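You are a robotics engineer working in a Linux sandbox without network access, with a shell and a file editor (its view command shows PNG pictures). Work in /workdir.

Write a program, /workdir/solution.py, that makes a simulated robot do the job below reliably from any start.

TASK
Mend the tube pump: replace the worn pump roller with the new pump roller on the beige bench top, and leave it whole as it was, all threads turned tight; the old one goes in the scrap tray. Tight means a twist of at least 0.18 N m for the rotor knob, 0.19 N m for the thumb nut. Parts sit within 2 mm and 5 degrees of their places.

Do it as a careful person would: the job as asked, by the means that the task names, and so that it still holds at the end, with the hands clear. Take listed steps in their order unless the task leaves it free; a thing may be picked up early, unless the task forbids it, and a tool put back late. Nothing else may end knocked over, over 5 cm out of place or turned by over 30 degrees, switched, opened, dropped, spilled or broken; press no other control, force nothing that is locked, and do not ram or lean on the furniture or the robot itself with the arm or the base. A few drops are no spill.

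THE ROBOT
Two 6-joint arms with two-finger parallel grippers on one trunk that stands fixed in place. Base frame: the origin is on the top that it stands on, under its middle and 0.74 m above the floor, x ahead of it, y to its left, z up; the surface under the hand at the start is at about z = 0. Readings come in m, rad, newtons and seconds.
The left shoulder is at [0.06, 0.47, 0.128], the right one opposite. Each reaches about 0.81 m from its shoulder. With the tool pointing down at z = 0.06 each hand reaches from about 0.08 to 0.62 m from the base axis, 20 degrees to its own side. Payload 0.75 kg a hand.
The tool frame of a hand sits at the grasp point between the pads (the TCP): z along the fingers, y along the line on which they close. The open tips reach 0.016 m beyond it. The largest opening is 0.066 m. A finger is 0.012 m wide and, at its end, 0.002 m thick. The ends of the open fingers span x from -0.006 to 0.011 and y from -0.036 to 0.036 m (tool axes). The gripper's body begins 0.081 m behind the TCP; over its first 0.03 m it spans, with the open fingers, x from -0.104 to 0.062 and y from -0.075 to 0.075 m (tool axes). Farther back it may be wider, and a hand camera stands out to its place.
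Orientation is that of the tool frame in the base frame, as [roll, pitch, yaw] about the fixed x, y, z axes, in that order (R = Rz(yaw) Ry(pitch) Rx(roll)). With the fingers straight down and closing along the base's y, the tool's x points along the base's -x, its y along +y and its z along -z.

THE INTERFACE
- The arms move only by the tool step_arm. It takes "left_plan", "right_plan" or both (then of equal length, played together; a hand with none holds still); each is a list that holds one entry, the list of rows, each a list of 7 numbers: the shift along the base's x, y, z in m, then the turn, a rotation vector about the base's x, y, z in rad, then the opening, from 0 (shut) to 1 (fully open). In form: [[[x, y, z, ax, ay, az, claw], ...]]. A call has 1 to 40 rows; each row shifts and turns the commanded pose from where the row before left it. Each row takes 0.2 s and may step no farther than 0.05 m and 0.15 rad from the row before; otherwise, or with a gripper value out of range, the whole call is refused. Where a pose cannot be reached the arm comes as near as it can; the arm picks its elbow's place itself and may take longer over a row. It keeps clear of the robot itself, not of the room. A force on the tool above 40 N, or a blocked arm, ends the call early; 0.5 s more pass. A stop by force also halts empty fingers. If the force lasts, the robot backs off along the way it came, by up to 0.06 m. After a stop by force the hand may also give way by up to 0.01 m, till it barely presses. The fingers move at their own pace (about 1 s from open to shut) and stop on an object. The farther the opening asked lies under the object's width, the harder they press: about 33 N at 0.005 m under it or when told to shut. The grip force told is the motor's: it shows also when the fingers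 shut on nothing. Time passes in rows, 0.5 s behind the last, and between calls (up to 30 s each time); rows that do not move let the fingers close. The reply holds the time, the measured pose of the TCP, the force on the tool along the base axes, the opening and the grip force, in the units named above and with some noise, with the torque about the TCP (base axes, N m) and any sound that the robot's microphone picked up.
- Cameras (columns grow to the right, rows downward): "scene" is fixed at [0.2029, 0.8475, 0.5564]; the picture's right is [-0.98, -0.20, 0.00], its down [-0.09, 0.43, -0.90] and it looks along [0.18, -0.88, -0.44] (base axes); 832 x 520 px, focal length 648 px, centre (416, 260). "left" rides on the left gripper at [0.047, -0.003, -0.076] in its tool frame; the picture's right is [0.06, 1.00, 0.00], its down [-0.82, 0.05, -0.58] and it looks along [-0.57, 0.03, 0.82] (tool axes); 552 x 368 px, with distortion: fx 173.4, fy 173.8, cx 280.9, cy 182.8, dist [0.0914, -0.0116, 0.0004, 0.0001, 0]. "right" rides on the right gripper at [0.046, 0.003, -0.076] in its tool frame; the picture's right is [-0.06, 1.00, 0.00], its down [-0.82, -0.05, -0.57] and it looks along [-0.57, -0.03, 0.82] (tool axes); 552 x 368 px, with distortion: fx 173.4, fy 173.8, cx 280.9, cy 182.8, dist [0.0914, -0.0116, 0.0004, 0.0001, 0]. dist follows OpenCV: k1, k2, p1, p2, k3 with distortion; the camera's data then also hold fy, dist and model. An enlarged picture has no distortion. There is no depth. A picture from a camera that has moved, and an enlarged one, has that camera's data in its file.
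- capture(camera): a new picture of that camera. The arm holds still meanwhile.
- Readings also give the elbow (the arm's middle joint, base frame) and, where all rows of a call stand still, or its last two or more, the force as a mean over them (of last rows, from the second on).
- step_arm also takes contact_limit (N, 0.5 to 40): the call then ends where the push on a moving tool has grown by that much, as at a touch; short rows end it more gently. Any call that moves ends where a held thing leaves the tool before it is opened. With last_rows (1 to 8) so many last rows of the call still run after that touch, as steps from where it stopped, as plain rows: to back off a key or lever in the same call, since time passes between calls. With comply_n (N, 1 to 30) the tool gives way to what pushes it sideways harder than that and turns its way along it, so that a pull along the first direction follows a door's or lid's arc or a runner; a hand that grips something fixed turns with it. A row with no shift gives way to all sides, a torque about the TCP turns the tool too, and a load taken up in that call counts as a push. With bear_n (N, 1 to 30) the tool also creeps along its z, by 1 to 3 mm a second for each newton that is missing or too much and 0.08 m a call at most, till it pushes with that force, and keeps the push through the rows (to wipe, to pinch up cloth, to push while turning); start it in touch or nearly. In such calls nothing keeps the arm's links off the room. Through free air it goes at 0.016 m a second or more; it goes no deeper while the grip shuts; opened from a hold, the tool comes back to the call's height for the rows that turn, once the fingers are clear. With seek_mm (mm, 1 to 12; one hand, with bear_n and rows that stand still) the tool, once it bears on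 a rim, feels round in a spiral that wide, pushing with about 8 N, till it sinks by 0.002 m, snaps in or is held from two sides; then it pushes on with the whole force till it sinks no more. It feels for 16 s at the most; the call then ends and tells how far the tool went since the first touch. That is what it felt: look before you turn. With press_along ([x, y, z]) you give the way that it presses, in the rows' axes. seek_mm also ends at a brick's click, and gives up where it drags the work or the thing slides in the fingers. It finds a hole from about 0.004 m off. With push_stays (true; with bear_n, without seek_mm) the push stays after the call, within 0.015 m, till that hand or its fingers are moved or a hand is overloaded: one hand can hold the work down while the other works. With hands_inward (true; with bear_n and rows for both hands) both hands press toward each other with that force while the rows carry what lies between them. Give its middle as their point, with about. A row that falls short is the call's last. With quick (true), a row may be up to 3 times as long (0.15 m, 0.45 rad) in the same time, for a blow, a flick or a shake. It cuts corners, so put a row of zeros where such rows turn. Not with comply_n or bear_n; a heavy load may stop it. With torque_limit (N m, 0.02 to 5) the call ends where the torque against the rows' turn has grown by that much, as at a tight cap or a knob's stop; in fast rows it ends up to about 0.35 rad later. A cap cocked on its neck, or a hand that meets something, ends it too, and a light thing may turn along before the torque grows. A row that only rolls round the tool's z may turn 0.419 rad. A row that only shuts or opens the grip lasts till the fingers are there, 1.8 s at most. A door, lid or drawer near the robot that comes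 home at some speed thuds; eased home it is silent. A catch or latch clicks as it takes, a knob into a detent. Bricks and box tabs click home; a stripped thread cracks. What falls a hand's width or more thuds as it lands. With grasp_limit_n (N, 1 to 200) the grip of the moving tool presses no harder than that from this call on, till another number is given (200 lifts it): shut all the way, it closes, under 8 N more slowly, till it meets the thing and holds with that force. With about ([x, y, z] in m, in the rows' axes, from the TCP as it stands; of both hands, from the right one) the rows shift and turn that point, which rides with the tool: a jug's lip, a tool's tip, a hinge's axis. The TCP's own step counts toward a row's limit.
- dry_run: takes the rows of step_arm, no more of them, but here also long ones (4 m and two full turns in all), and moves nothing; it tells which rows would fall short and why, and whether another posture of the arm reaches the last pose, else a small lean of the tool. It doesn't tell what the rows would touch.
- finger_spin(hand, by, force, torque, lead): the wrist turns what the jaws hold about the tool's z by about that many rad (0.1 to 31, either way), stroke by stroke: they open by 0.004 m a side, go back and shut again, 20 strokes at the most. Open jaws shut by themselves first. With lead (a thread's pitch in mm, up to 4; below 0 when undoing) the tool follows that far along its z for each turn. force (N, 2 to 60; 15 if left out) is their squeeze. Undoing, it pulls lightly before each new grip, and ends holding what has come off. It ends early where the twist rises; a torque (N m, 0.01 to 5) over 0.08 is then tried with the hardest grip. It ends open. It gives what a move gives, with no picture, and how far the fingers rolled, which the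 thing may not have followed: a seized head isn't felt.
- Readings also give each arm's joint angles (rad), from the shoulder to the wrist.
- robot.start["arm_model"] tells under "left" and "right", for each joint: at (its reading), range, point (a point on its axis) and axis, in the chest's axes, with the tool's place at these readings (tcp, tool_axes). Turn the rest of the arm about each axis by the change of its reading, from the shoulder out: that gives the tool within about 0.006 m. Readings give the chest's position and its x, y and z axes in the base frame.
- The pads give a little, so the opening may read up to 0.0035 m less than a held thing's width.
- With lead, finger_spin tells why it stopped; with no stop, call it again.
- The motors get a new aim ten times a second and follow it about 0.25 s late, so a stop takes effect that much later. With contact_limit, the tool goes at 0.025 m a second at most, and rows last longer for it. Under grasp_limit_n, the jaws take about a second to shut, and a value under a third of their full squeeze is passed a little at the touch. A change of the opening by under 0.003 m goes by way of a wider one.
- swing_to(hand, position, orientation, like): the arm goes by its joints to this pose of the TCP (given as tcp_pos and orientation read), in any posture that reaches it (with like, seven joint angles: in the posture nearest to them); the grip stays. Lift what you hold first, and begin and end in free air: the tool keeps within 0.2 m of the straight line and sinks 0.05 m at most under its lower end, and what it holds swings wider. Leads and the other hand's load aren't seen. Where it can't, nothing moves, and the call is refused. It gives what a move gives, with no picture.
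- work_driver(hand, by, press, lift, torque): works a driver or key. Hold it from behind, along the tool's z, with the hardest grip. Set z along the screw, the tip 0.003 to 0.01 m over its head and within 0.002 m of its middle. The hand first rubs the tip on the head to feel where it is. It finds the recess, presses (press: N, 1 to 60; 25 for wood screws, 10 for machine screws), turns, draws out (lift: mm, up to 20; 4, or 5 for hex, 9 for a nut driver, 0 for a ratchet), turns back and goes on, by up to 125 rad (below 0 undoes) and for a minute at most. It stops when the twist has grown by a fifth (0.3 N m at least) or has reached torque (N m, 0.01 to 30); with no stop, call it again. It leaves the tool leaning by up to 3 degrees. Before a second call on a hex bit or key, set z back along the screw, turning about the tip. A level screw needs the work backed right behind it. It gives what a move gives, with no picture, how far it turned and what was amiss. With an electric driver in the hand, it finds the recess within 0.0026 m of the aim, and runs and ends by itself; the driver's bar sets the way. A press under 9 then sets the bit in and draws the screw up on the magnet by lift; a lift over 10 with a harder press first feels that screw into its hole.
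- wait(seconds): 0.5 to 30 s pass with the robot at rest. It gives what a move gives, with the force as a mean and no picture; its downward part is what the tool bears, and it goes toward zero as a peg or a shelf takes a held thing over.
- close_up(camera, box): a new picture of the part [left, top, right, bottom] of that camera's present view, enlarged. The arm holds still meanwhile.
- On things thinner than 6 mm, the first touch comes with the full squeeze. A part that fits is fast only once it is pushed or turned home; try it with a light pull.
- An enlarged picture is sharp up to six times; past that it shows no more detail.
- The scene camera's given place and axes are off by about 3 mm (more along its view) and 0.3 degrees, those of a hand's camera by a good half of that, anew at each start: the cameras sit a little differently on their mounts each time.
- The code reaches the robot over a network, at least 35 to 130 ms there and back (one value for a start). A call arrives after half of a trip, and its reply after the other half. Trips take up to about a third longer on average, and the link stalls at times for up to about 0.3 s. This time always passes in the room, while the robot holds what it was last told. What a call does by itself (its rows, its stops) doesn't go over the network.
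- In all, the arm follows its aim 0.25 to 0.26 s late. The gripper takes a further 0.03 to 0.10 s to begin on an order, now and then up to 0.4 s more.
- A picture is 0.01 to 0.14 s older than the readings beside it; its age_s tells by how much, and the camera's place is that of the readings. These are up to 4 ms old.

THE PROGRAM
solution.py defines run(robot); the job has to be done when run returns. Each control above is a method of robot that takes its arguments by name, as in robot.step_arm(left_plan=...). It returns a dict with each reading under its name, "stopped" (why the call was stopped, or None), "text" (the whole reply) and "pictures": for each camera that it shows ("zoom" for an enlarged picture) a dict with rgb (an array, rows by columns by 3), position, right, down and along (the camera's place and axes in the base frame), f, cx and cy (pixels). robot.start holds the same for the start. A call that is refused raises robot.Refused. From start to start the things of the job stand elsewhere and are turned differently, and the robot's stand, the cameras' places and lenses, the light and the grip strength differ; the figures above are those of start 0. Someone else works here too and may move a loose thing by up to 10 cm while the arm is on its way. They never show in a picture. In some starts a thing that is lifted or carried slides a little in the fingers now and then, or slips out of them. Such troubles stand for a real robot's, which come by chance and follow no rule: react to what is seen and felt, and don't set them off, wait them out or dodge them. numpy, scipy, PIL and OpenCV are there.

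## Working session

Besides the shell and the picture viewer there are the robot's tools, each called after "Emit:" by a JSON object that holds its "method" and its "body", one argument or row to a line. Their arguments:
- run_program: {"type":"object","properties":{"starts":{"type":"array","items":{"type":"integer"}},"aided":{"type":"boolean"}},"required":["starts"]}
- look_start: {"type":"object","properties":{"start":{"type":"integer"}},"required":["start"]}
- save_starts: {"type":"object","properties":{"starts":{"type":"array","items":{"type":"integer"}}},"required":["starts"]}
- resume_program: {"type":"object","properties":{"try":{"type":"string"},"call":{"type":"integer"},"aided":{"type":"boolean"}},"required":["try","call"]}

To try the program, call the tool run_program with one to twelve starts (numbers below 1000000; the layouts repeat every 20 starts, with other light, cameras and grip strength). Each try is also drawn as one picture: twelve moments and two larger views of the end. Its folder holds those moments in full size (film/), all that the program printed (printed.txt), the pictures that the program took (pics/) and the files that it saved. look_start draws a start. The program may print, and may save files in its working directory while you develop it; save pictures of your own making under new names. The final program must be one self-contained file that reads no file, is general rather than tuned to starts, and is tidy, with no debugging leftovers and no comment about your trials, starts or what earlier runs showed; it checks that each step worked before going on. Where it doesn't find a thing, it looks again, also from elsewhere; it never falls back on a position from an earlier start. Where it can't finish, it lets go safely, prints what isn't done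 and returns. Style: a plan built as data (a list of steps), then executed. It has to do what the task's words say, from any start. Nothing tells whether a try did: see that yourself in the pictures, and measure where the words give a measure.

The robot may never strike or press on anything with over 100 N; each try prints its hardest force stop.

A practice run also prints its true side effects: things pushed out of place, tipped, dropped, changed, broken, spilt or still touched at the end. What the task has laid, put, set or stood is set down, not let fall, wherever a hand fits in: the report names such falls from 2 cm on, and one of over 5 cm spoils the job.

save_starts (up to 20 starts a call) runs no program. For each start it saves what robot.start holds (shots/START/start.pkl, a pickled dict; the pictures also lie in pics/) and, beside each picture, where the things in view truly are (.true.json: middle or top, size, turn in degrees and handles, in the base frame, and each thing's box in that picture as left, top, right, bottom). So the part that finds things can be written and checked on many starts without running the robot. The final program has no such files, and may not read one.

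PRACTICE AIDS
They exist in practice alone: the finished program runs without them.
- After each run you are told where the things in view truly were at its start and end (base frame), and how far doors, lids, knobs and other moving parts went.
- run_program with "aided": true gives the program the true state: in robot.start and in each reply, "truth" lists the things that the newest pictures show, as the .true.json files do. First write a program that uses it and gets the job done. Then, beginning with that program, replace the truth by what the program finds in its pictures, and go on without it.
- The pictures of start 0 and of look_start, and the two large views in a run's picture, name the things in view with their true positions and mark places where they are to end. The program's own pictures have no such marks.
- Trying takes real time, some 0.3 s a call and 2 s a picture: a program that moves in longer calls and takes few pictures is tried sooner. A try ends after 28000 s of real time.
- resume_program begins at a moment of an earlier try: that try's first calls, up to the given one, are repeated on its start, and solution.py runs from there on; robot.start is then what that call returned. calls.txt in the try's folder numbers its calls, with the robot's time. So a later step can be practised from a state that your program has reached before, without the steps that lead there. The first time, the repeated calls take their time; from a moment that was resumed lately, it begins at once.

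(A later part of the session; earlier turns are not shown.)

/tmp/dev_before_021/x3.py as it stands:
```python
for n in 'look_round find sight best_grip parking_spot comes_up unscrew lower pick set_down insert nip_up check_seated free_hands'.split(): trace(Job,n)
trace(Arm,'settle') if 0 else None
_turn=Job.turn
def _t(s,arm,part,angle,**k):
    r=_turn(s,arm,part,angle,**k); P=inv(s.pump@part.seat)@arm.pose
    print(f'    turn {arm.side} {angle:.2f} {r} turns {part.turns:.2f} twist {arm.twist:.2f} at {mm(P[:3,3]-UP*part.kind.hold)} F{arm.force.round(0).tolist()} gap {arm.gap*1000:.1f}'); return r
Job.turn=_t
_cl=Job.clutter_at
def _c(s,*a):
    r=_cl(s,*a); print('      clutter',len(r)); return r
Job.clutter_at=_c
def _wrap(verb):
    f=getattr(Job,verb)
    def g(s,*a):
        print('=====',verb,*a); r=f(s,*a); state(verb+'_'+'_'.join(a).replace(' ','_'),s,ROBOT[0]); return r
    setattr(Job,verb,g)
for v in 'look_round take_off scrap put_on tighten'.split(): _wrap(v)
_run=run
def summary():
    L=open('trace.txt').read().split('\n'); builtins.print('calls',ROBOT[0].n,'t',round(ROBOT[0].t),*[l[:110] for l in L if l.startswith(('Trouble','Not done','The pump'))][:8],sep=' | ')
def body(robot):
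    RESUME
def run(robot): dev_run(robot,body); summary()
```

```bash
cd /workdir; cat dev/p4_*.py dev/p5_*.py
```

```text
# ---------------------------------------------------------------- the pump, the tray and the bench

CELL = 0.004
CELLS = np.stack(np.meshgrid(np.arange(-0.12, 0.66, CELL), np.arange(-0.52, 0.52, CELL), indexing="ij"), -1)
PLATE = block((-0.064, -0.05, 0.066), (0.064, 0.046, 0.072), 0.002)
CLAMPS = [block((x - 0.0075, -0.048, 0.071), (x + 0.0075, -0.038, 0.089), 0.001) for x in (-0.0315, 0.0315)]
PUMP_EDGES = silhouette([(PLATE, teal_on_white)] + [(clamp, white_on_teal) for clamp in CLAMPS])
PUMP_PRISMS = [(0, 0, (0.07, 0.065), 0, 0.072), (0, 0, (0, 0), 0.036, 0.085), (0, 0, (0, 0), 0.004, 0.119),
               *[(side * 0.05, 0, (0, 0), 0.006, 0.119) for side in (-1, 1)],
               *[(side * 0.016, 0.009, (0, 0), 0.009, 0.1) for side in (-1, 1)]]
PUMP_HULL = np.vstack([block((-0.07, -0.065, 0), (0.07, 0.065, 0.072)), block((-0.063, -0.04, 0.1), (0.063, 0.04, 0.112)),
                       block((-0.063, -0.013, 0.1), (0.063, 0.013, 0.156))])
TRAY_HALF, TRAY_FLOOR, TRAY_RIM = np.array([0.055, 0.04]), 0.004, 0.028
TRAY_HULL = block((*-TRAY_HALF, 0), (*TRAY_HALF, TRAY_RIM))


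def from_above(view, z):
    """The picture's colours on the bench grid at the level z, and which cells it shows."""
    pixels = view.project(np.dstack([CELLS, np.full(CELLS.shape[:2], z)]))
    return sample(view.rgb, pixels), view.shows(pixels)


def outside(points, pose, half):
    """Signed distance of points from an upright rectangle, seen from above."""
    beyond = abs((points[..., :2] - pose[:2, 3]) @ pose[:2, :2]) - half
    return norm(np.maximum(beyond, 0), axis=-1) + np.minimum(beyond.max(-1), 0)


def match_rectangle(evidence, half):
    """The upright pose at which a rectangle has most evidence just inside and least just outside."""
    around = np.stack(np.meshgrid(*[np.arange(-24, 25) * CELL] * 2, indexing="ij"), -1)
    best = (-np.inf, None)
    for yaw in np.radians(np.arange(0, 180, 5)):
        distance = outside(around, upright(0, 0, 0, yaw), half)
        inner, outer = (distance < -0.001) & (distance > -0.014), (distance > 0.002) & (distance < 0.012)
        score = cv2.filter2D(evidence, -1, inner / inner.sum() - outer / outer.sum(), borderType=cv2.BORDER_CONSTANT)
        if score.max() > best[0]:
            best = (score.max(), upright(*CELLS.reshape(-1, 2)[score.argmax()], 0, yaw))
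    return best


def fit_pump(view, guess):
    return Fit([view], PUMP_EDGES, guess, [0.003] * 3 + [0.006] * 3, (12, 8, 4, 2), 22)


def find_pump(view):
    """How well the view shows the pump's teal plate, and a fit of the pump each way round."""
    colours, seen = from_above(view, 0.072)
    blue = (colours[..., 2] - colours[..., 1]) / (colours.sum(-1) + 30) > 0.07
    teal = np.clip(tealness(colours) / 0.08 - 1.0, 0, 1) * ~blue
    match, middle = match_rectangle((teal - 0.5) * seen, (0.064, 0.048))
    fits = [Fit([view], PUMP_EDGES, middle @ upright(0, 0, 0, yaw) @ frame((0, 0.002, 0)),
                [0.01] * 3 + [0.05] * 3, (12, 10, 6, 4, 3, 2), 22) for yaw in (0, np.pi)]
    return match, fits


def find_tray(view):
    """How well the view shows the red tray, and its pose."""
    colours, seen = from_above(view, TRAY_RIM - 0.004)
    red = np.clip(redness(colours) / 0.1 - 1.2, 0, 1)
    return match_rectangle((red - 0.5) * seen, TRAY_HALF)


def bare_bench(view):
    """The cells of the bench grid that the view shows to be empty."""
    colours, seen = from_above(view, 0.0)
    return seen & is_beige(colours)

# ---------------------------------------------------------------- the parts

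PITCH = 0.001


@dataclass
class Kind:
    """What a sort of part looks like, and how it is gripped and fitted. Heights count from its foot."""
    colour: object
    edges: object
    prisms: list      # the room it takes up: half length, half width, radius of the corners, top
    hold: float       # the height at which it is gripped
    pad: tuple        # the point of the tool that meets it there
    width: float      # its width between the pads
    stroke: float     # how far it goes down its pins or its thread
    threaded: bool = False
    period: float = 0.0   # the turn after which it fits again; 0 if it is round
    play: float = 0.011   # how much wider than it the fingers may open on the pump

    @property
    def radius(self):
        return max(np.hypot(x, y) + radius for x, y, radius, _ in self.prisms)

    @property
    def height(self):
        return max(top for *_, top in self.prisms)

    def grip(self, yaw, lean=0.0):
        return pointing_down((0, 0, self.hold), yaw, lean) @ frame(-np.array(self.pad))

    def bounds(self, pose, margin=0.0):
        return apply(pose, drum(self.radius + margin, 0, self.height))


def bore(radius, top, x, y):
    return ring(radius, 0, x, y), ring(radius, top, x, y)


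NUT = Kind(is_black, silhouette([(drum(0.0065, 0, 0.033, 0.0005), dark), (drum(0.01295, 0.032, 0.044, 0.0007), dark)], True),
           [(0, 0, 0.013, 0.044)], 0.038, (0, 0, 0), 0.0256, 0.007, threaded=True)
KNOB = Kind(is_orange, silhouette([(drum(0.0066, 0, 0.009), orange), (drum(0.0139, 0.008, 0.02, 0.0005), orange)], True),
            [(0, 0, 0.014, 0.02)], 0.014, (0, 0, 0.006), 0.028, 0.007, threaded=True, play=0.02)
GUARD = Kind(is_tinted, silhouette([(np.vstack([drum(0.011, 0, 0.005, 0, x, y) for x in (-0.051, 0.051) for y in (-0.029, 0.029)]), tinted)],
                                   holes=[bore(0.004, 0.005, x, 0) for x in (-0.05, 0.05)]),
             [(0.062, 0.04, 0, 0.005), (0, 0, 0.021, 0.034)], 0.018, (0.003, 0, 0.009), 0.042, 0.012, period=np.pi)
DISC = Kind(is_black, silhouette([(drum(0.027, 0, 0.005, 0.001), dark)],
                                 holes=[bore(0.0035, 0.005, x, y) for x, y in ((0, -0.0185), (-0.016, 0.00925), (0.016, 0.00925))]),
            [(0, 0, 0.027, 0.005), (0, 0, 0.011, 0.013)], 0.009, (0.003, 0, 0.0135), 0.022, 0.02, period=2 * np.pi / 3)
ROLLER = Kind(is_white, silhouette([(drum(0.009, 0, 0.022, 0.0005), white)]),
              [(0, 0, 0.009, 0.022)], 0.015, (0.003, 0, 0.012), 0.018, 0.027)
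WORN_ROLLER = replace(ROLLER, colour=is_brown, edges=silhouette([(drum(0.009, 0, 0.022, 0.0005), dark)]))


@dataclass(eq=False)
class Part:
    name: str
    kind: Kind
    seat: np.ndarray          # its pose on the pump
    place: str = "seat"       # seat, bench, hand, tray or lost
    pose: np.ndarray = None   # its pose off the pump; in the hand, in the tool's frame
    turns: float = 0.0        # how far its thread is undone


def hand_points(gap):
    """Points on the underside of a hand (fingers, rail, camera and rear housing), in the tool's frame."""
    points = []
    for z, low, high, thick in ((0.016, -0.002, 0.008, 0.002), (0.007, -0.005, 0.009, 0.007), (-0.002, -0.008, 0.011, 0.012),
                                (-0.02, -0.015, 0.016, 0.022), (-0.04, -0.025, 0.025, 0.028), (-0.06, -0.025, 0.025, 0.03)):
        points += [(x, side * (gap / 2 + y), z) for x in (low, high) for y in np.linspace(0, thick, 4) for side in (-1, 1)]
    for low, high, half, z in ((-0.03, 0.03, 0.075, -0.077), (0.03, 0.068, 0.022, -0.07), (-0.115, -0.03, 0.026, -0.098)):
        points += [(x, y, z) for x in np.arange(low, high + 0.003, 0.0095) for y in np.linspace(-half, half, int(half / 0.005))]
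    return np.array(points)


def blobs(view, kind):
    """Places on the bench at which the view shows a patch of a kind's colour and size."""
    colours = cv2.GaussianBlur(view.rgb, (0, 0), view.focal / 400)
    mask = cv2.morphologyEx((kind.colour(colours) & (view.hidden == 0)).astype(np.uint8), cv2.MORPH_OPEN, np.ones((3, 3)))
    count, labels, stats, middles = cv2.connectedComponentsWithStats(mask)
    places = []
    for label in range(1, count):
        place = view.on_level(middles[label], 0.9 * kind.prisms[0][-1])
        if norm(place - view.camera[:3, 3]) < 0.6:
            size = stats[label, cv2.CC_STAT_AREA] / max(view.cover(kind.bounds(upright(*place[:2]))).sum(), 1)
            if 0.15 < size < 1.5:
                inner, outer = (cv2.dilate((labels == label).astype(np.uint8), np.ones((k, k))) for k in (7, 15))
                around = colours[(outer > inner) & (view.hidden == 0)]
                if np.sum(off_beige(around) < 0.022) > 0.45 * len(around):
                    places.append(place[:2])
    return places
```

```bash
cd /workdir; sed -n 1,290p dev/p6_job.py
```

```text
# ---------------------------------------------------------------- the job

YAWS = np.radians(np.arange(-180, 180, 15))
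LOOKOUT = 0.32        # a height above all that stands on the bench
HOME = 0.0028         # a part that rests lower than this above its seat is taken to be on it
TIGHT = 0.33          # the twist to be read, of which the joint's friction takes up to 0.1 N m
AIMS = [(0, 0), (0, 0), (0.001, 0), (-0.001, 0), (0, 0.001), (0, -0.001)]


class Job:
    """What is known of the bench and the parts, and the steps that change it."""

    def __init__(self, robot):
        readings = dict(robot.start)
        self.arms = [Arm(robot, readings, side) for side in ("right", "left")]
        self.pump = self.tray = self.room = self.holder = None
        self.rounds = 0
        front = upright(0, -0.0185, 0.076)
        self.parts = {part.name: part for part in (
            Part("left nut", NUT, upright(-0.05, 0, 0.112)), Part("right nut", NUT, upright(0.05, 0, 0.112)),
            Part("guard", GUARD, upright(0, 0, 0.107)), Part("knob", KNOB, upright(0, 0, 0.112)),
            Part("disc", DISC, upright(0, 0, 0.099)), Part("worn roller", WORN_ROLLER, front),
            Part("new roller", ROLLER, front, "lost", np.eye(4)))}

    # -- looking round

    def look_round(self):
        """Calibrate both arms, find the pump, the tray and the loose parts, and map the bench."""
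        self.rounds += 1
        shots = [(arm, shot) for arm in self.arms for shot in self.survey(arm)]
        found = [(match, fit) for match, fits in (find_pump(arm.develop(shot)) for arm, shot in shots) for fit in fits]
        self.calibrate_at(max(found, key=lambda option: option[0] * option[1].count)[1].pose)
        views = [arm.develop(shot) for arm, shot in shots]
        match, self.tray = max(map(find_tray, views), key=lambda option: option[0])
        if match < 0.5:
            raise Trouble("the scrap tray was not found")
        bare = np.any([bare_bench(view) for view in views], axis=0)
        for part in self.parts.values():
            if part.place in ("bench", "lost"):
                self.find(part, views)
        self.map_bench(bare)

    def survey(self, arm):
        """Shots of the bench from above; each round takes them from other places."""
        self.make_way_for(arm)
        arm.claw = 1.0
        arm.travel(at_height(arm.pose, LOOKOUT), arm.home)
        arm.calibrate_mount()
        shots, side = [], (0.24, 0.18, 0.13)[self.rounds % 3]
        for x in (0.38, 0.28, 0.18, 0.08):
            arm.travel(pointing_down((x, arm.sign * side, LOOKOUT)))
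            shots.append(arm.shoot())
        arm.calibrate_colours(shots)
        return shots

    def calibrate_at(self, pump):
        """Look at the pump from close by with both arms, for its place and their joint offsets."""
        looks, pump = [], upright(*pump[:2, 3], 0, heading(pump))
        for arm in self.arms[::-1]:
            self.make_way_for(arm)
            for x, y, z, yaw in ((0.07, -0.04, 0.22, 0), (0.06, -0.03, 0.2, 0.4)):
                tool = pointing_down(apply(pump, (-arm.sign * x, y, z)), heading(pump) + np.pi / 2 + arm.sign * yaw)
                arm.travel(at_height(tool, arm.pose[2, 3]), tool)
                view = arm.look(apply(pump, PLATE), 25)
                looks.append((arm, view, sorted(find_pump(view)[1], key=lambda fit: -fit.pose[:, 0] @ pump[:, 0])))
        way_round = np.argmax(np.sum([[fit.count for fit in fits] for *_, fits in looks], axis=0))
        looks = [(arm, view, fits[way_round]) for arm, view, fits in looks]
        if min(fit.count for *_, fit in looks) < 100:
            raise Trouble("the pump was not found")
        self.pump = calibrate_joints(looks)

    def candidates(self, part, views):
        """Places at which the views show something like the part, those with most sightings first."""
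        places = []
        for view in views:
            view.hide(apply(self.pump, PUMP_HULL), 3)
            view.hide(apply(self.tray, TRAY_HULL), 3)
            places += blobs(view, part.kind)
        places = np.reshape([place for place in places if norm(place) > 0.07 and abs(place[1]) < 0.45 and all(
            norm(place - other.pose[:2, 3]) > 0.02 for other in self.parts.values() if other.place == "bench" and other is not part)], (-1, 2))
        found = []
        while len(places):
            near = norm(places[:, None] - places, axis=-1) < 0.02
            group = near[np.argmax(near.sum(1) - 10 * norm(places - part.pose[:2, 3], axis=1))]
            found.append(np.median(places[group], axis=0))
            places = places[~group]
        return found

    def find(self, part, views):
        """Look closely, from above, at each place where the part may be."""
        for place in self.candidates(part, views)[:3]:
            arm = min(self.arms, key=lambda arm: norm(place - arm.shoulder[:2]))
            way = place - arm.shoulder[:2]
            self.make_way_for(arm)
            arm.travel(at_height(arm.pose, LOOKOUT), pointing_down((*place - way / 4, LOOKOUT), np.arctan2(way[1], way[0])))
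            if self.sight(arm, part, upright(*place, 0, heading(part.pose)), 0.02):
                return
        part.place = "lost"

    def sight(self, arm, part, guess, margin):
        """Whether the part stands about where it is guessed; if so, its pose is noted."""
        kind, view = part.kind, arm.look(part.kind.bounds(guess, margin))
        freedom = [0.004, 0.004, 0.001, 0.005, 0.005, 0.05 * bool(kind.period)]
        fits = [Fit([view], kind.edges, guess, freedom, (25, 12, 6, 3, 2))]
        if fits[0].share < 0.75:
            turns = np.linspace(-0.5, 0.5, 9) * kind.period if kind.period else [0]
            fits += [Fit([view], kind.edges, upright(*place, guess[2, 3], heading(guess) + turn), freedom, (25, 12, 6, 3, 2))
                     for place in self.candidates(part, [copy.deepcopy(view)])[:2] for turn in turns]
        fit = max(fits, key=lambda fit: fit.share * (fit.count > 20) + 0.05 * (fit is fits[0]))
        if fit.share > 0.55:
            part.place, part.pose = "bench", fit.pose
        return fit.share > 0.55

    def map_bench(self, bare):
        """For each cell of the bench, the distance to the nearest thing that is not part of the job."""
        free = cv2.morphologyEx(bare.astype(np.uint8), cv2.MORPH_OPEN, np.ones((3, 3)))
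        for pose, half, radius, _ in self.obstacles():
            free |= outside(CELLS, pose, half) < radius + 0.016
        free |= outside(CELLS, self.tray, TRAY_HALF) < 0
        self.room = CELL * (cv2.distanceTransform(free, cv2.DIST_L2, 5) - cv2.distanceTransform(1 - free, cv2.DIST_L2, 5))

    def room_at(self, points):
        return sample(self.room, (points[:, 1::-1] - CELLS[0, 0, ::-1]) / CELL)

    def pose_of(self, part):
        if part.place == "seat":
            return shifted(self.pump @ part.seat, UP * np.clip(part.turns * PITCH, 0, part.kind.stroke))
        return part.pose

    def obstacles(self, ignore=None):
        """The things of the job as upright prisms: pose, half sides, radius of the corners, top."""
        prisms = [(self.pump @ frame((x, y, 0)), half, radius, top) for x, y, half, radius, top in PUMP_PRISMS]
        for axis, side in ((0, -1), (0, 1), (1, -1), (1, 1)):
            wall = np.eye(2)[axis] * TRAY_HALF
            prisms.append((self.tray @ upright(*side * wall), TRAY_HALF - wall, 0.002, TRAY_RIM))
        for part in self.parts.values():
            if part is not ignore and part.place in ("seat", "bench"):
                pose = self.pose_of(part)
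                prisms += [(pose, (x, y), radius, pose[2, 3] + top) for x, y, radius, top in part.kind.prisms]
        return prisms

    def refit_pump(self, arm):
        view = arm.look(apply(self.pump, PLATE))
        if self.holder and self.holder[1].kind is not GUARD:
            view.hide(self.holder[1].kind.bounds(view.tool @ self.holder[1].pose))
        fit = fit_pump(view, self.pump)
        if fit.count < 70:
            raise Trouble("the pump is not where it was")
        self.pump = fit.pose
        return view

    def refit_held(self, arm, part):
        """See whether the part has slid or swung in the fingers; over the pump, the pins would mislead the fit of its turn."""
        kind, view = part.kind, arm.look(part.kind.bounds(arm.pose @ part.pose, 0.006))
        turning = 0.03 * bool(kind.period) * (norm(view.tool[:2, 3] - self.pump[:2, 3]) > 0.05)
        freedom = [0.003, 0.003, 0.002, 0.03, 0.03, turning]
        fits = [Fit([view], kind.edges, view.tool @ part.pose, freedom, (5, 3, 2))]
        if fits[0].share < 0.8:
            swings = [frame(kind.pad, (0, angle, 0)) @ frame(-np.array(kind.pad)) for angle in (0, -0.1, 0.1, -0.2, 0.2)]
            fits += [Fit([view], kind.edges, view.tool @ swing @ part.pose, freedom, (25, 12, 6, 3, 2)) for swing in swings]
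        fit = max(fits, key=lambda fit: fit.share + 0.1 * (fit is fits[0]) + 0.05 * (fit in fits[:2]))
        if fit.share > 0.45:
            part.pose = inv(view.tool) @ fit.pose

    def clutter_at(self, arm, part, spot, is_ground):
        """The cells round a spot that don't look like its ground, as seen past the held part."""
        view = arm.look(part.kind.bounds(spot, 0.03))
        view.hide(part.kind.bounds(view.tool @ part.pose, 0.003))
        colours, seen = from_above(view, spot[2, 3])
        return CELLS[seen & ~is_ground(colours) & (norm(CELLS - spot[:2, 3], axis=-1) < part.kind.radius + 0.016)]

    def check_seated(self, arm, part):
        view, seat = self.refit_pump(arm), self.pump @ part.seat
        fit = Fit([view], part.kind.edges, self.pose_of(part), [0.002, 0.002, 0.004, 0.01, 0.01, 0], (8, 5, 3, 2))
        if fit.share < 0.25:
            part.place, part.pose = "lost", self.pump
            raise Trouble(f"the {part.name} is not on the pump")
        if norm(between(self.pose_of(part), fit.pose)[0]) > 0.004:
            raise Trouble(f"the {part.name} is not home")

    # -- choosing and going

    def strain(self, arm, tool, part, lift, margin):
        """How awkward a pose of the hand is: near things, leant, or at the end of the arm's reach."""
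        stretch = arm.stretch(shifted(tool, UP * lift))
        if stretch > REACH + (0.02 if part.kind.threaded and tool[2, 3] > 0.1 else 0.002):
            return np.inf
        joints = arm.solve(arm.within_reach(tool) if stretch > REACH else tool)
        if joints is None or abs(joints[5]) > FULL_STROKE:
            return np.inf
        points = apply(tool, hand_points(part.kind.width + part.kind.play))
        gaps = [np.min(np.maximum(outside(points, pose, half) - radius, points[:, 2] - top))
                for pose, half, radius, top in self.obstacles(part)]
        gaps.append(np.min(self.room_at(points) + np.maximum(points[:, 2] - 0.03, 0) / 3))
        gaps.append(norm(np.linspace(arm.shoulder[:2], tool[:2, 3], 30), axis=1).min() - 0.08)
        crowding = np.sum(np.maximum(1 - np.array(gaps) / margin, 0) ** 2)
        leaning = 1 + tool[2, 2]
        return crowding + 6 * leaning + 0.6 * (max(stretch - 0.55, 0) / 0.05) ** 2 + 0.2 * stretch + 0.01 * joints[5] ** 2

    def strains(self, arm, part, pose, grips):
        """The strain of each grip on the part at this pose. On the pump, the camera is best at the front."""
        tools = [pose @ grip for grip in grips]
        if pose[2, 3] < 0.05:
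            return np.array([self.strain(arm, tool, part, 0.01, 0.02) for tool in tools])
        lift = part.kind.stroke + 0.005 - (pose[2, 3] - part.seat[2, 3])
        return np.array([self.strain(arm, tool, part, lift, 0.005)
                         + 0.15 * (1 - np.sin(facing(tool) - heading(self.pump))) for tool in tools])

    def best_grip(self, part, goal=None):
        """The strain, the arm and the grip that suit the part where it is and where it is to go."""
        options = []
        for arm in self.arms:
            for lean in (0,) if part.kind.threaded else (0, 0.25, -0.25):
                grips = [part.kind.grip(yaw, lean) for yaw in YAWS]
                strains = self.strains(arm, part, self.pose_of(part), grips)
                if goal is not None:
                    there = self.strains(arm, part, goal, grips)
                    strains += there if part.kind.period else there.min()
                options.append((strains.min(), arm, grips[strains.argmin()]))
        return min(options, key=lambda option: option[0])

    def easiest_turn(self, arm, part, goal):
        """The goal of a held part, turned about its axis as suits the hand best, and the strain of that."""
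        strains = self.strains(arm, part, goal, [upright(0, 0, 0, yaw) @ inv(part.pose) for yaw in YAWS])
        return goal @ upright(0, 0, 0, YAWS[strains.argmin()]), strains.min()

    def parking_spot(self, arm, part, shared):
        """A pose on free bench near the pump that the arm can bring the held part to; if shared, both arms can."""
        cells = CELLS[::2, ::2].reshape(-1, 2)
        room = np.min([self.room_at(cells)] + [outside(cells, pose, half) - radius for pose, half, radius, _ in self.obstacles()], axis=0)
        room = np.min([room, norm(cells, axis=1) - 0.1, outside(cells, self.tray, TRAY_HALF)], axis=0)
        out = np.max([norm(cells - one.shoulder[:2], axis=1) for one in (self.arms if shared else [arm])], axis=0)
        merit = np.minimum(room - part.kind.radius, 0.07) - 0.1 * norm(cells - self.pump[:2, 3], axis=1)
        merit -= np.maximum(out - 0.53, 0) * 5 if shared else 0.3 * np.maximum(abs(out - 0.34) - 0.08, 0)
        for _ in range(8):
            cell = cells[merit.argmax()]
            spot, strain = self.easiest_turn(arm, part, upright(*cell))
            if strain < 1.5:
                return spot
            merit[norm(cells - cell, axis=1) < 0.04] = -1
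        raise Trouble(f"there is no room for the {part.name}")

    def make_way_for(self, arm):
        for other in self.arms:
            if other is not arm and norm(between(other.pose, other.home)[0]) > 0.04:
                other.travel(at_height(other.pose, LOOKOUT), other.home)

    def hover(self, arm, tool):
        """Go up, across and to rest above a pose, with the fingers and their load clear of the pump."""
        self.make_way_for(arm)
        here, hang = arm.pose, norm(self.holder[1].pose[:3, 3]) if self.holder else 0
        level = max(top for *_, top in self.obstacles()) + max(hang, 0.016) + 0.014
        way = np.linspace(here[:3, 3], tool[:3, 3], 20)
        crossing = np.clip(0.28 - 3 * self.room_at(way).min(), level, LOOKOUT)
        arm.travel(at_height(here, max(crossing, here[2, 3])), at_height(tool, crossing), at_height(tool, level))
        arm.anchor()

    # -- handling

    def approach(self, part, goal=None):
        """Bring the open fingers round the part. Returns the arm and the pose at which it grips."""
        kind, on_pump = part.kind, part.place == "seat"
        strain, arm, grip = self.best_grip(part, goal) if part.place != "lost" else (np.inf, None, None)
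        if strain > 12:
            raise Trouble(f"the {part.name} was not found within reach")
        self.make_way_for(arm)
        arm.claw = min(1.0, (kind.width + (kind.play if on_pump else 0.02)) / WIDEST)
        self.hover(arm, self.pose_of(part) @ grip)
        if on_pump:
            self.refit_pump(arm)
        else:
            before = part.pose
            for height in (None, kind.height - kind.hold + 0.03):
                if height:
                    arm.travel(shifted(part.pose @ grip, UP * height))
                if not self.sight(arm, part, part.pose, 0.012) or norm(between(before, part.pose)[0]) > 0.012:
                    raise Trouble(f"the {part.name} is not where it was")
        tool = self.pose_of(part) @ grip
        above = shifted(tool, UP * (kind.height - kind.hold + 0.02 - kind.pad[2]))
        arm.travel(above)
        arm.settle(above, kind.pad, 0.002, 0.003)
        arm.travel(shifted(tool, UP * 0.003), pace=0.01)
        return arm, tool

    def close_on(self, arm, part, force):
        arm.set_gap(0, grasp_limit_n=force)
        if not -0.006 < arm.gap - part.kind.width < 0.002:
            raise Trouble(f"the fingers missed the {part.name}")
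```

```bash
cd /workdir; sed -n 290,570p dev/p6_job.py; cat dev/hook.py dev/x3.py
```

```text
    def centre(self, arm, part, slack):
        """Bring the open fingers back to the middle of a threaded part."""
        pose = self.pose_of(part)
        tool = pose @ part.kind.grip(facing(inv(pose) @ arm.pose))
        if norm(between(arm.pose, tool)[0][:2]) > 0.009 or not arm.settle(tool, slack=slack, slack_z=2 * slack, tries=4):
            raise Trouble(f"the hand has strayed from the {part.name}")

    def regrip(self, arm, part, wound, force):
        """Let go of a threaded part, wind the wrist and take hold of it again."""
        if arm.gap < part.kind.width + part.kind.play / 2:
            arm.set_gap(part.kind.width + part.kind.play)
        self.centre(arm, part, 0.002)
        arm.roll_to(wound)
        self.centre(arm, part, 0.001)
        self.close_on(arm, part, force)

    def turn(self, arm, part, angle, **options):
        """Turn the gripped part on its thread. False if that was cut short."""
        start = arm.wound
        through = arm.roll(angle, rise=-angle * PITCH / (2 * np.pi), **options)
        part.turns -= (arm.wound - start) / (2 * np.pi)
        return through

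    def comes_up(self, arm):
        """Whether a light pull lifts what the hand holds; if not, the pull is taken back."""
        start, pulled = arm.pose[2, 3], 0.0
        while pulled < 0.024 and arm.force[2] > -6:
            arm.nudge(UP * 0.002)
            pulled += 0.002
            if arm.pose[2, 3] > start + 0.003:
                return True
        arm.nudge(-UP * min(pulled, 0.006))
        return False

    def unscrew(self, arm, part):
        """Turn the part off its thread stroke by stroke; a light pull tells when it is free."""
        for _ in range(12):
            self.regrip(arm, part, FULL_STROKE, 11 if part.turns > 0.5 else 25)
            self.turn(arm, part, -FULL_STROKE - arm.wound)
            held = inv(arm.pose) @ self.pose_of(part)
            if part.turns > part.kind.stroke / PITCH - 2 and self.comes_up(arm):
                return held
        raise Trouble(f"the {part.name} does not come off")

    def pick(self, part, goal=None):
        """Take the part from its seat or from the bench. Returns the arm that holds it."""
        arm, tool = self.approach(part, goal)
        if part.place == "seat" and part.kind.threaded:
            held = self.unscrew(arm, part)
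            self.close_on(arm, part, 25)
        else:
            arm.settle(tool, part.kind.pad, slack_z=0.001, slack_yaw=0.02)
            self.close_on(arm, part, 25)
            held = inv(arm.pose) @ self.pose_of(part)
        part.place, part.pose = "hand", shifted(held, (0, -apply(held, (0, 0, part.kind.hold))[1], 0))
        self.holder = (arm, part)
        arm.travel(shifted(arm.pose, UP * (part.kind.stroke + 0.014)), pace=0.006)
        self.refit_held(arm, part)
        return arm

    def fetch(self, part, goal):
        """Pick the part for a goal; where one arm can't do both, by way of a spot that both arms reach."""
        if part.place != "lost" and self.best_grip(part, goal)[0] > 12:
            self.park(self.pick(part), part, shared=True)
        return self.pick(part, goal)

    def lower(self, arm, part, goal, entry=np.inf):
        """Step down until the held part rests on something, steering it above `entry`. Returns its height above the goal."""
        foot, owed, free = part.pose[:3, 3], 0.0, 1.0
        for _ in range(40):
            now = arm.pose @ part.pose
            height = now[2, 3] - goal[2, 3]
            if arm.force[2] > free + 4.5 and owed > 0.001 or owed > 0.018 or height < -0.008:
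                break
            if owed < 0.001:
                free = np.clip(arm.force[2], 1.0, free + 1)
            step = 0.004 if 0.008 < height < entry - 0.003 else 0.002
            if height < entry:
                arm.nudge(-UP * step)
            else:
                arm.nudge(*arm.correction_step(shifted(goal, UP * (height - step)) @ inv(part.pose), foot))
            owed = max(0.0, owed + step + (arm.pose @ part.pose)[2, 3] - now[2, 3])
        return height

    def let_go(self, arm, part, place):
        self.holder = None
        part.place, part.pose = place, arm.pose @ part.pose
        if arm.force[2] > 4:
            arm.nudge(UP * 0.004)
        arm.set_gap(part.kind.width + (part.kind.play if place == "seat" else 0.02))
        self.withdraw(arm, part)

    def withdraw(self, arm, part):
        arm.travel(shifted(arm.pose, UP * (part.kind.height - part.kind.hold + 0.04)), pace=0.01)

    def set_down(self, arm, part, spot):
        arm.travel(shifted(spot, UP * 0.04) @ inv(part.pose))
        self.refit_held(arm, part)
        above = shifted(spot, UP * 0.01) @ inv(part.pose)
        arm.travel(above, pace=0.012)
        arm.settle(above, part.pose[:3, 3], 0.002, 0.005)
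        self.lower(arm, part, spot)
        self.let_go(arm, part, "bench")
        if not self.sight(arm, part, upright(*part.pose[:2, 3], spot[2, 3], heading(part.pose)), 0.012):
            part.place = "lost"
            raise Trouble(f"the {part.name} does not stand where it was set down")

    def park(self, arm, part, shared=False):
        """Set the held part down on the bench, at a spot that is seen to be free."""
        for _ in range(4):
            spot = self.parking_spot(arm, part, shared)
            self.hover(arm, spot @ inv(part.pose))
            clutter = self.clutter_at(arm, part, spot, is_beige)
            if len(clutter) < 8:
                return self.set_down(arm, part, spot)
            self.room = np.minimum(self.room, norm(CELLS - clutter.mean(0), axis=-1) - 0.02).astype(np.float32)
        raise Trouble(f"there is no free spot for the {part.name}")

    def touch_down(self, arm, part, goal):
        """Lower the held part on to its pins, anew if it lands off its mark. Returns its height above the goal."""
        stroke = part.kind.stroke
        for attempt in range(3):
            arm.settle(shifted(goal, UP * (stroke + 0.005)) @ inv(part.pose), part.pose[:3, 3], 0.0004, 0.003, 0.015)
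            height = self.lower(arm, part, goal, stroke)
            if attempt == 2 or height < stroke - 0.003 or norm(between(arm.pose @ part.pose, goal)[0][:2]) < 0.0013:
                break
            arm.rise(0.007)
        if not part.kind.threaded and HOME < height < stroke - 0.003:
            arm.rock()
            height = self.lower(arm, part, goal)
        return height

    def insert(self, arm, part):
        """Put the held part on its pins, or turn it on to its thread; after a miss, aim a little aside."""
        kind = part.kind
        seat = part.seat if kind.period else inv(self.pump) @ self.easiest_turn(arm, part, self.pump @ part.seat)[0]
        self.hover(arm, self.pump @ seat @ inv(part.pose))
        self.refit_pump(arm)
        self.refit_held(arm, part)
        arm.travel(shifted(self.pump @ seat, UP * (kind.stroke + 0.012)) @ inv(part.pose), pace=0.015)
        for aim in AIMS:
            if kind.threaded:
                arm.roll_to(-FULL_STROKE)
                seat = part.seat @ upright(0, 0, 0, heading(inv(self.pump) @ arm.pose @ part.pose))
            self.refit_pump(arm)
            self.refit_held(arm, part)
            if kind.threaded and np.pi - tilt(part.pose) > 0.12:
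                raise Trouble(f"the {part.name} sits askew in the fingers")
            height = self.touch_down(arm, part, self.pump @ upright(*aim) @ seat)
            if kind.threaded:
                part.turns = kind.stroke / PITCH
                self.close_on(arm, part, 11)
                self.turn(arm, part, FULL_STROKE - arm.wound)
            if not self.comes_up(arm) if kind.threaded else height < HOME:
                return
            arm.rise(kind.stroke + 0.01 - height)
        raise Trouble(f"the {part.name} does not go on")

    def nip_up(self, arm, part):
        """Turn a part that has met its seat on in small steps. False if the twist does not come."""
        self.regrip(arm, part, 0.0, 33)
        twists = [0.0, 0.0]
        for _ in range(24):
            self.turn(arm, part, 0.05)
            twists.append(arm.twist)
            if np.mean(twists[-3:]) > TIGHT:
                return True
        return False

    def free_hands(self):
        """After a trouble: let go of what is fast, and set down what is still held."""
        held, self.holder = self.holder, None
        if held:
            arm, part = held
            if arm.gap < part.kind.width - 0.006:
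                part.place, part.pose = "lost", upright(*arm.pose[:2, 3], 0, heading(arm.pose @ part.pose))
            elif self.comes_up(arm):
                self.holder = held
                self.park(arm, part)
            else:
                self.let_go(arm, part, "seat")
        for arm in self.arms:
            if arm.claw == 0:
                arm.set_gap(max(arm.gap + 0.013, 0.029))
            arm.travel(at_height(arm.pose, LOOKOUT), pace=0.015)

    # -- the steps of the plan

    def take_off(self, name):
        part = self.parts[name]
        if part.place != "bench":
            self.park(self.pick(part), part)

    def scrap(self, name):
        part, floor = self.parts[name], shifted(self.tray, UP * TRAY_FLOOR)
        arm = self.fetch(part, floor)
        spot = self.easiest_turn(arm, part, floor)[0]
        self.hover(arm, spot @ inv(part.pose))
        if len(self.clutter_at(arm, part, spot, is_red)) > 12:
            raise Trouble("the scrap tray is not where it was")
        self.set_down(arm, part, spot)
        part.place = "tray"

    def put_on(self, name):
        part = self.parts[name]
        arm = self.fetch(part, self.pump @ part.seat)
        self.insert(arm, part)
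        self.let_go(arm, part, "seat")
        self.check_seated(arm, part)

    def tighten(self, name):
        part = self.parts[name]
        arm, _ = self.approach(part)
        for _ in range(12):
            self.regrip(arm, part, -FULL_STROKE, 11)
            through = self.turn(arm, part, FULL_STROKE - arm.wound, pace=0.41 if part.turns > 2.2 else 0.2, torque_limit=0.09)
            if not through and self.nip_up(arm, part):
                arm.set_gap(part.kind.width + part.kind.play)
                self.withdraw(arm, part)
                part.turns = 0.0
                return self.check_seated(arm, part)
        raise Trouble(f"the {part.name} does not get tight")

    def stand_clear(self):
        for arm in self.arms:
            arm.travel(at_height(arm.pose, LOOKOUT), arm.home)


# ---------------------------------------------------------------- the plan

PLAN = [
    ("look_round",),
    ("take_off", "left nut"),
    ("take_off", "right nut"),
    ("take_off", "guard"),
    ("take_off", "knob"),
    ("take_off", "disc"),
    ("scrap", "worn roller"),
    ("put_on", "new roller"),
    ("put_on", "disc"),
    ("put_on", "knob"),
    ("tighten", "knob"),
    ("put_on", "guard"),
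    ("put_on", "left nut"),
    ("tighten", "left nut"),
    ("put_on", "right nut"),
    ("tighten", "right nut"),
    ("stand_clear",),
]
TRIES = 6


def succeeds(robot, *actions):
    """Carry out these actions; False, with a word on why, at the first that does not work."""
    try:
        for action, *arguments in actions:
            action(*arguments)
    except (Trouble, robot.Refused) as trouble:
        print(f"Trouble: {trouble}")
        return False
    return True


def execute(robot, job, plan):
    """Carry out each step; after a trouble, free the hands, look round anew and try the step again."""
    for index, (verb, *names) in enumerate(plan):
        step = (getattr(job, verb), *names)
        again = [(job.free_hands,), step] if verb == "look_round" else [(job.free_hands,), (job.look_round,), step]
        if not (succeeds(robot, step) or any(succeeds(robot, *again) for _ in range(TRIES - 1))):
            succeeds(robot, (job.free_hands,), (job.stand_clear,))
            print("Not done:", "; ".join(" ".join(left).replace("_", " ") for left in plan[index:]))
            return
    print("The pump is mended.")


def run(robot):
    execute(robot, Job(robot), PLAN)

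# ======== dev only ========
import pickle, os, time
np.set_printoptions(suppress=True, linewidth=200, precision=4)
CAP=[1500,8000]
class Spy:
    def __init__(s, robot, n=0): s._r=robot; s.start=robot.start; s.Refused=robot.Refused; s.n=n; s.log=[]; s.truth=robot.start.get('truth'); s.t0=time.time()
    def __getattr__(s, name):
        def f(**k):
            if s.n>CAP[0] or time.time()-s.t0>CAP[1]: raise RuntimeError('dev cap')
            t0=time.time(); r=getattr(s._r,name)(**k); s.n+=1; r['wall']=time.time()-t0; s.t=r.get('t',getattr(s,'__dict__').get('t',0))
            if r.get('truth'): s.truth=r['truth']
            if name=='step_arm' and (extra(r) or r['stopped']): print('   !',s.n,r['stopped'],extra(r))
            s.log.append((s.n,name,k,{a:b for a,b in r.items() if a!='pictures'})); return r
        return f
def mm(v): return np.round(np.array(v)*1000,1).tolist()
def dg(v): return np.round(np.degrees(v),1).tolist()
def show(T): return f'{mm(T[:3,3])} tilt {dg(T[:2,2])} yaw {dg(heading(T))}'
def extra(r): return ' | '.join(l for l in r['text'].split('\n') if not l.startswith(('left_','right_','left joints allow','right joints allow','chest','t:','stops so far')))
def state(name,obj,robot):
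    G=globals()
    class P(pickle.Pickler):
        def persistent_id(s,o):
            if o is robot: return 'robot'
            if isinstance(o,Kind): return next(k for k in G if G[k] is o)
            n=getattr(o,'__name__',None)
            if isinstance(n,str) and G.get(n) is o and getattr(o,'__module__','')==__name__: return n
    P(open(f'state_{name}.pkl','wb')).dump((robot.n,obj)); print('STATE',name,'call',robot.n)
def restore(path,robot):
    G=globals()
    class U(pickle.Unpickler):
        def persistent_load(s,i): return robot if i=='robot' else G[i]
    robot.n,obj=U(open(path,'rb')).load(); return obj
VIEWS=[]; FITS=[]
_shoot=Arm.shoot
def _spy_shoot(self,*a,**k):
    shot=_shoot(self,*a,**k); v=self.develop(shot); shot[0]['index']=len(VIEWS)
    VIEWS.append(dict(side=self.side,camera=v.camera,tool=v.tool,read_pose=v.read_pose,joints=v.joints,gap=self.gap,gains=self.gains.copy(),f=v.focal,centre=v.centre,n=self.robot.n,truth=self.robot.truth,mount=self.mount,offsets=self.offsets.copy(),pic={a:b for a,b in shot[0].items() if a!='rgb'}))
    return shot
Arm.shoot=_spy_shoot
def overlay(v,source,pose,colour,im=None):
    if im is None: im=cv2.resize(np.clip(v.rgb,0,255).astype(np.uint8),None,fx=2,fy=2,interpolation=cv2.INTER_CUBIC)
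    for pts,n,r in source(v,pose):
        for p in (v.project(pts) if len(pts) else []): cv2.circle(im,(int(p[0]*2+1),int(p[1]*2+1)),1,colour,-1)
    return im
def load_views(run):
    import glob
    out=[]
    for d,f in zip(pickle.load(open(run+'/views.pkl','rb')),sorted(glob.glob(run+'/pics/*_zoom.png'),key=lambda f:int(os.path.basename(f).split('_')[0]))):
        v=View(dict(rgb=cv2.imread(f)[...,::-1],f=d['f'],cx=d['centre'][0]+.5,cy=d['centre'][1]+.5),d['camera'],d['gains'])
        for k in d:
            if k not in('centre',): setattr(v,k,d[k])
        for side in (-1,1): v.hide(apply(v.tool,(np.vstack([FINGER_TIP,FINGER_BACK])+(0,d['gap']/2,0))*(1,side,1)))
        v.file=f; v.shot=(dict(d.get('pic',{}),rgb=cv2.imread(f)[...,::-1]),d['joints'],d['gap']); out.append(v)
    return out
def montage(ims,path,cols=3,scale=1):
    ims=[cv2.resize(np.clip(i,0,255).astype(np.uint8),None,fx=scale,fy=scale,interpolation=cv2.INTER_AREA) for i in ims]
    ims+= [ims[0]*0]*(-len(ims)%cols); cv2.imwrite(path,np.vstack([np.hstack(ims[i:i+cols]) for i in range(0,len(ims),cols)])[...,::-1])
TRUE={'left nut':'thumb nut','right nut':'thumb nut','guard':'pump guard','knob':'rotor knob','disc':'rotor disc','worn roller':'worn pump roller','new roller':'pump roller'}
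ROBOT=[None]; DEPTH=[0]
def brief(x):
    if isinstance(x,Part): return x.name
    if isinstance(x,Arm): return x.side
    if isinstance(x,np.ndarray): return show(x) if x.shape==(4,4) else str(x)
    if isinstance(x,np.floating): return f'{x:.4f}'
    if isinstance(x,tuple): return ' '.join(brief(i) for i in x)
    if isinstance(x,list): return '..'
    if isinstance(x,float): return f'{x:.4f}'
    return str(x)
def trace(cls,name):
    f=getattr(cls,name)
    def g(self,*a,**k):
        r=ROBOT[0]; n=r.n if r else 0; out='?'
        try:
            out=f(self,*a,**k); return out
        except Exception as e: out=f'RAISED {type(e).__name__} {e}'; raise
        finally:
            arm=self if isinstance(self,Arm) else next((x for x in a if isinstance(x,Arm)),None)
            if r: print(f'[{n}-{r.n} t{r.__dict__.get("t",0):.0f}] {name}({" ".join(brief(x) for x in a if isinstance(x,(Part,Arm,str)))})',brief(out) if out is not None else '',*([f'F{arm.force.round(0).tolist()} gap {arm.gap*1000:.1f}'] if arm else []))
    setattr(cls,name,g)
_fit=Fit.__init__
def _spy_fit(self,views,source,pose,*a,**k):
    _fit(self,views,source,pose,*a,**k)
    import sys; who=sys._getframe(1).f_code.co_name
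    if ROBOT[0] and who not in('find_pump','<listcomp>','<genexpr>') and VIEWS:
        d=inv(pose)@self.pose; i=len(VIEWS)-1; VIEWS[-1].setdefault('fits',[]).append((who,pose,self.pose))
        print(f'      v{i} {who} {self.share:.2f}/{self.count} moved {mm(d[:3,3]+d[:3,2]*.11*(who=="fit_pump")-UP*.11*(who=="fit_pump"))} {dg(between(np.eye(4),d)[1])}')
Fit.__init__=_spy_fit

import builtins,traceback
def dev_run(robot,body):
    robot=Spy(robot); ROBOT[0]=robot; out=open('trace.txt','w',buffering=1)
    globals()['print']=lambda *a,**k: builtins.print(*a,**k,file=out)
    try: body(robot)
    except Exception: t=traceback.format_exc(); out.write(t); builtins.print(t[-400:])
    finally: pickle.dump(robot.log,open('log.pkl','wb')); pickle.dump(VIEWS,open('views.pkl','wb'))
for n in 'look_round find sight best_grip parking_spot comes_up unscrew lower touch_down pick set_down insert nip_up check_seated free_hands'.split(): trace(Job,n)
for n in ('anchor','rock'): trace(Arm,n) if n=='rock' else None
_turn=Job.turn
def _t(s,arm,part,angle,**k):
    r=_turn(s,arm,part,angle,**k); P=inv(s.pump@part.seat)@arm.pose
    print(f'    turn {arm.side} {angle:.2f} {r} turns {part.turns:.2f} twist {arm.twist:.2f} at {mm(P[:3,3]-UP*part.kind.hold)} F{arm.force.round(0).tolist()} gap {arm.gap*1000:.1f}'); return r
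Job.turn=_t
_cl=Job.clutter_at
def _c(s,*a):
    r=_cl(s,*a); print('      clutter',len(r)); return r
Job.clutter_at=_c
def _wrap(verb):
    f=getattr(Job,verb)
    def g(s,*a):
        print('=====',verb,*a); r=f(s,*a); state(verb+'_'+'_'.join(a).replace(' ','_'),s,ROBOT[0]); return r
    setattr(Job,verb,g)
for v in 'look_round take_off scrap put_on tighten'.split(): _wrap(v)
_run=run
def summary():
    L=open('trace.txt').read().split('\n'); builtins.print('calls',ROBOT[0].n,'t',round(ROBOT[0].t),*[l[:110] for l in L if l.startswith(('Trouble','Not done','The pump'))][:8],sep=' | ')
def body(robot):
    RESUME
def run(robot): dev_run(robot,body); summary()
```

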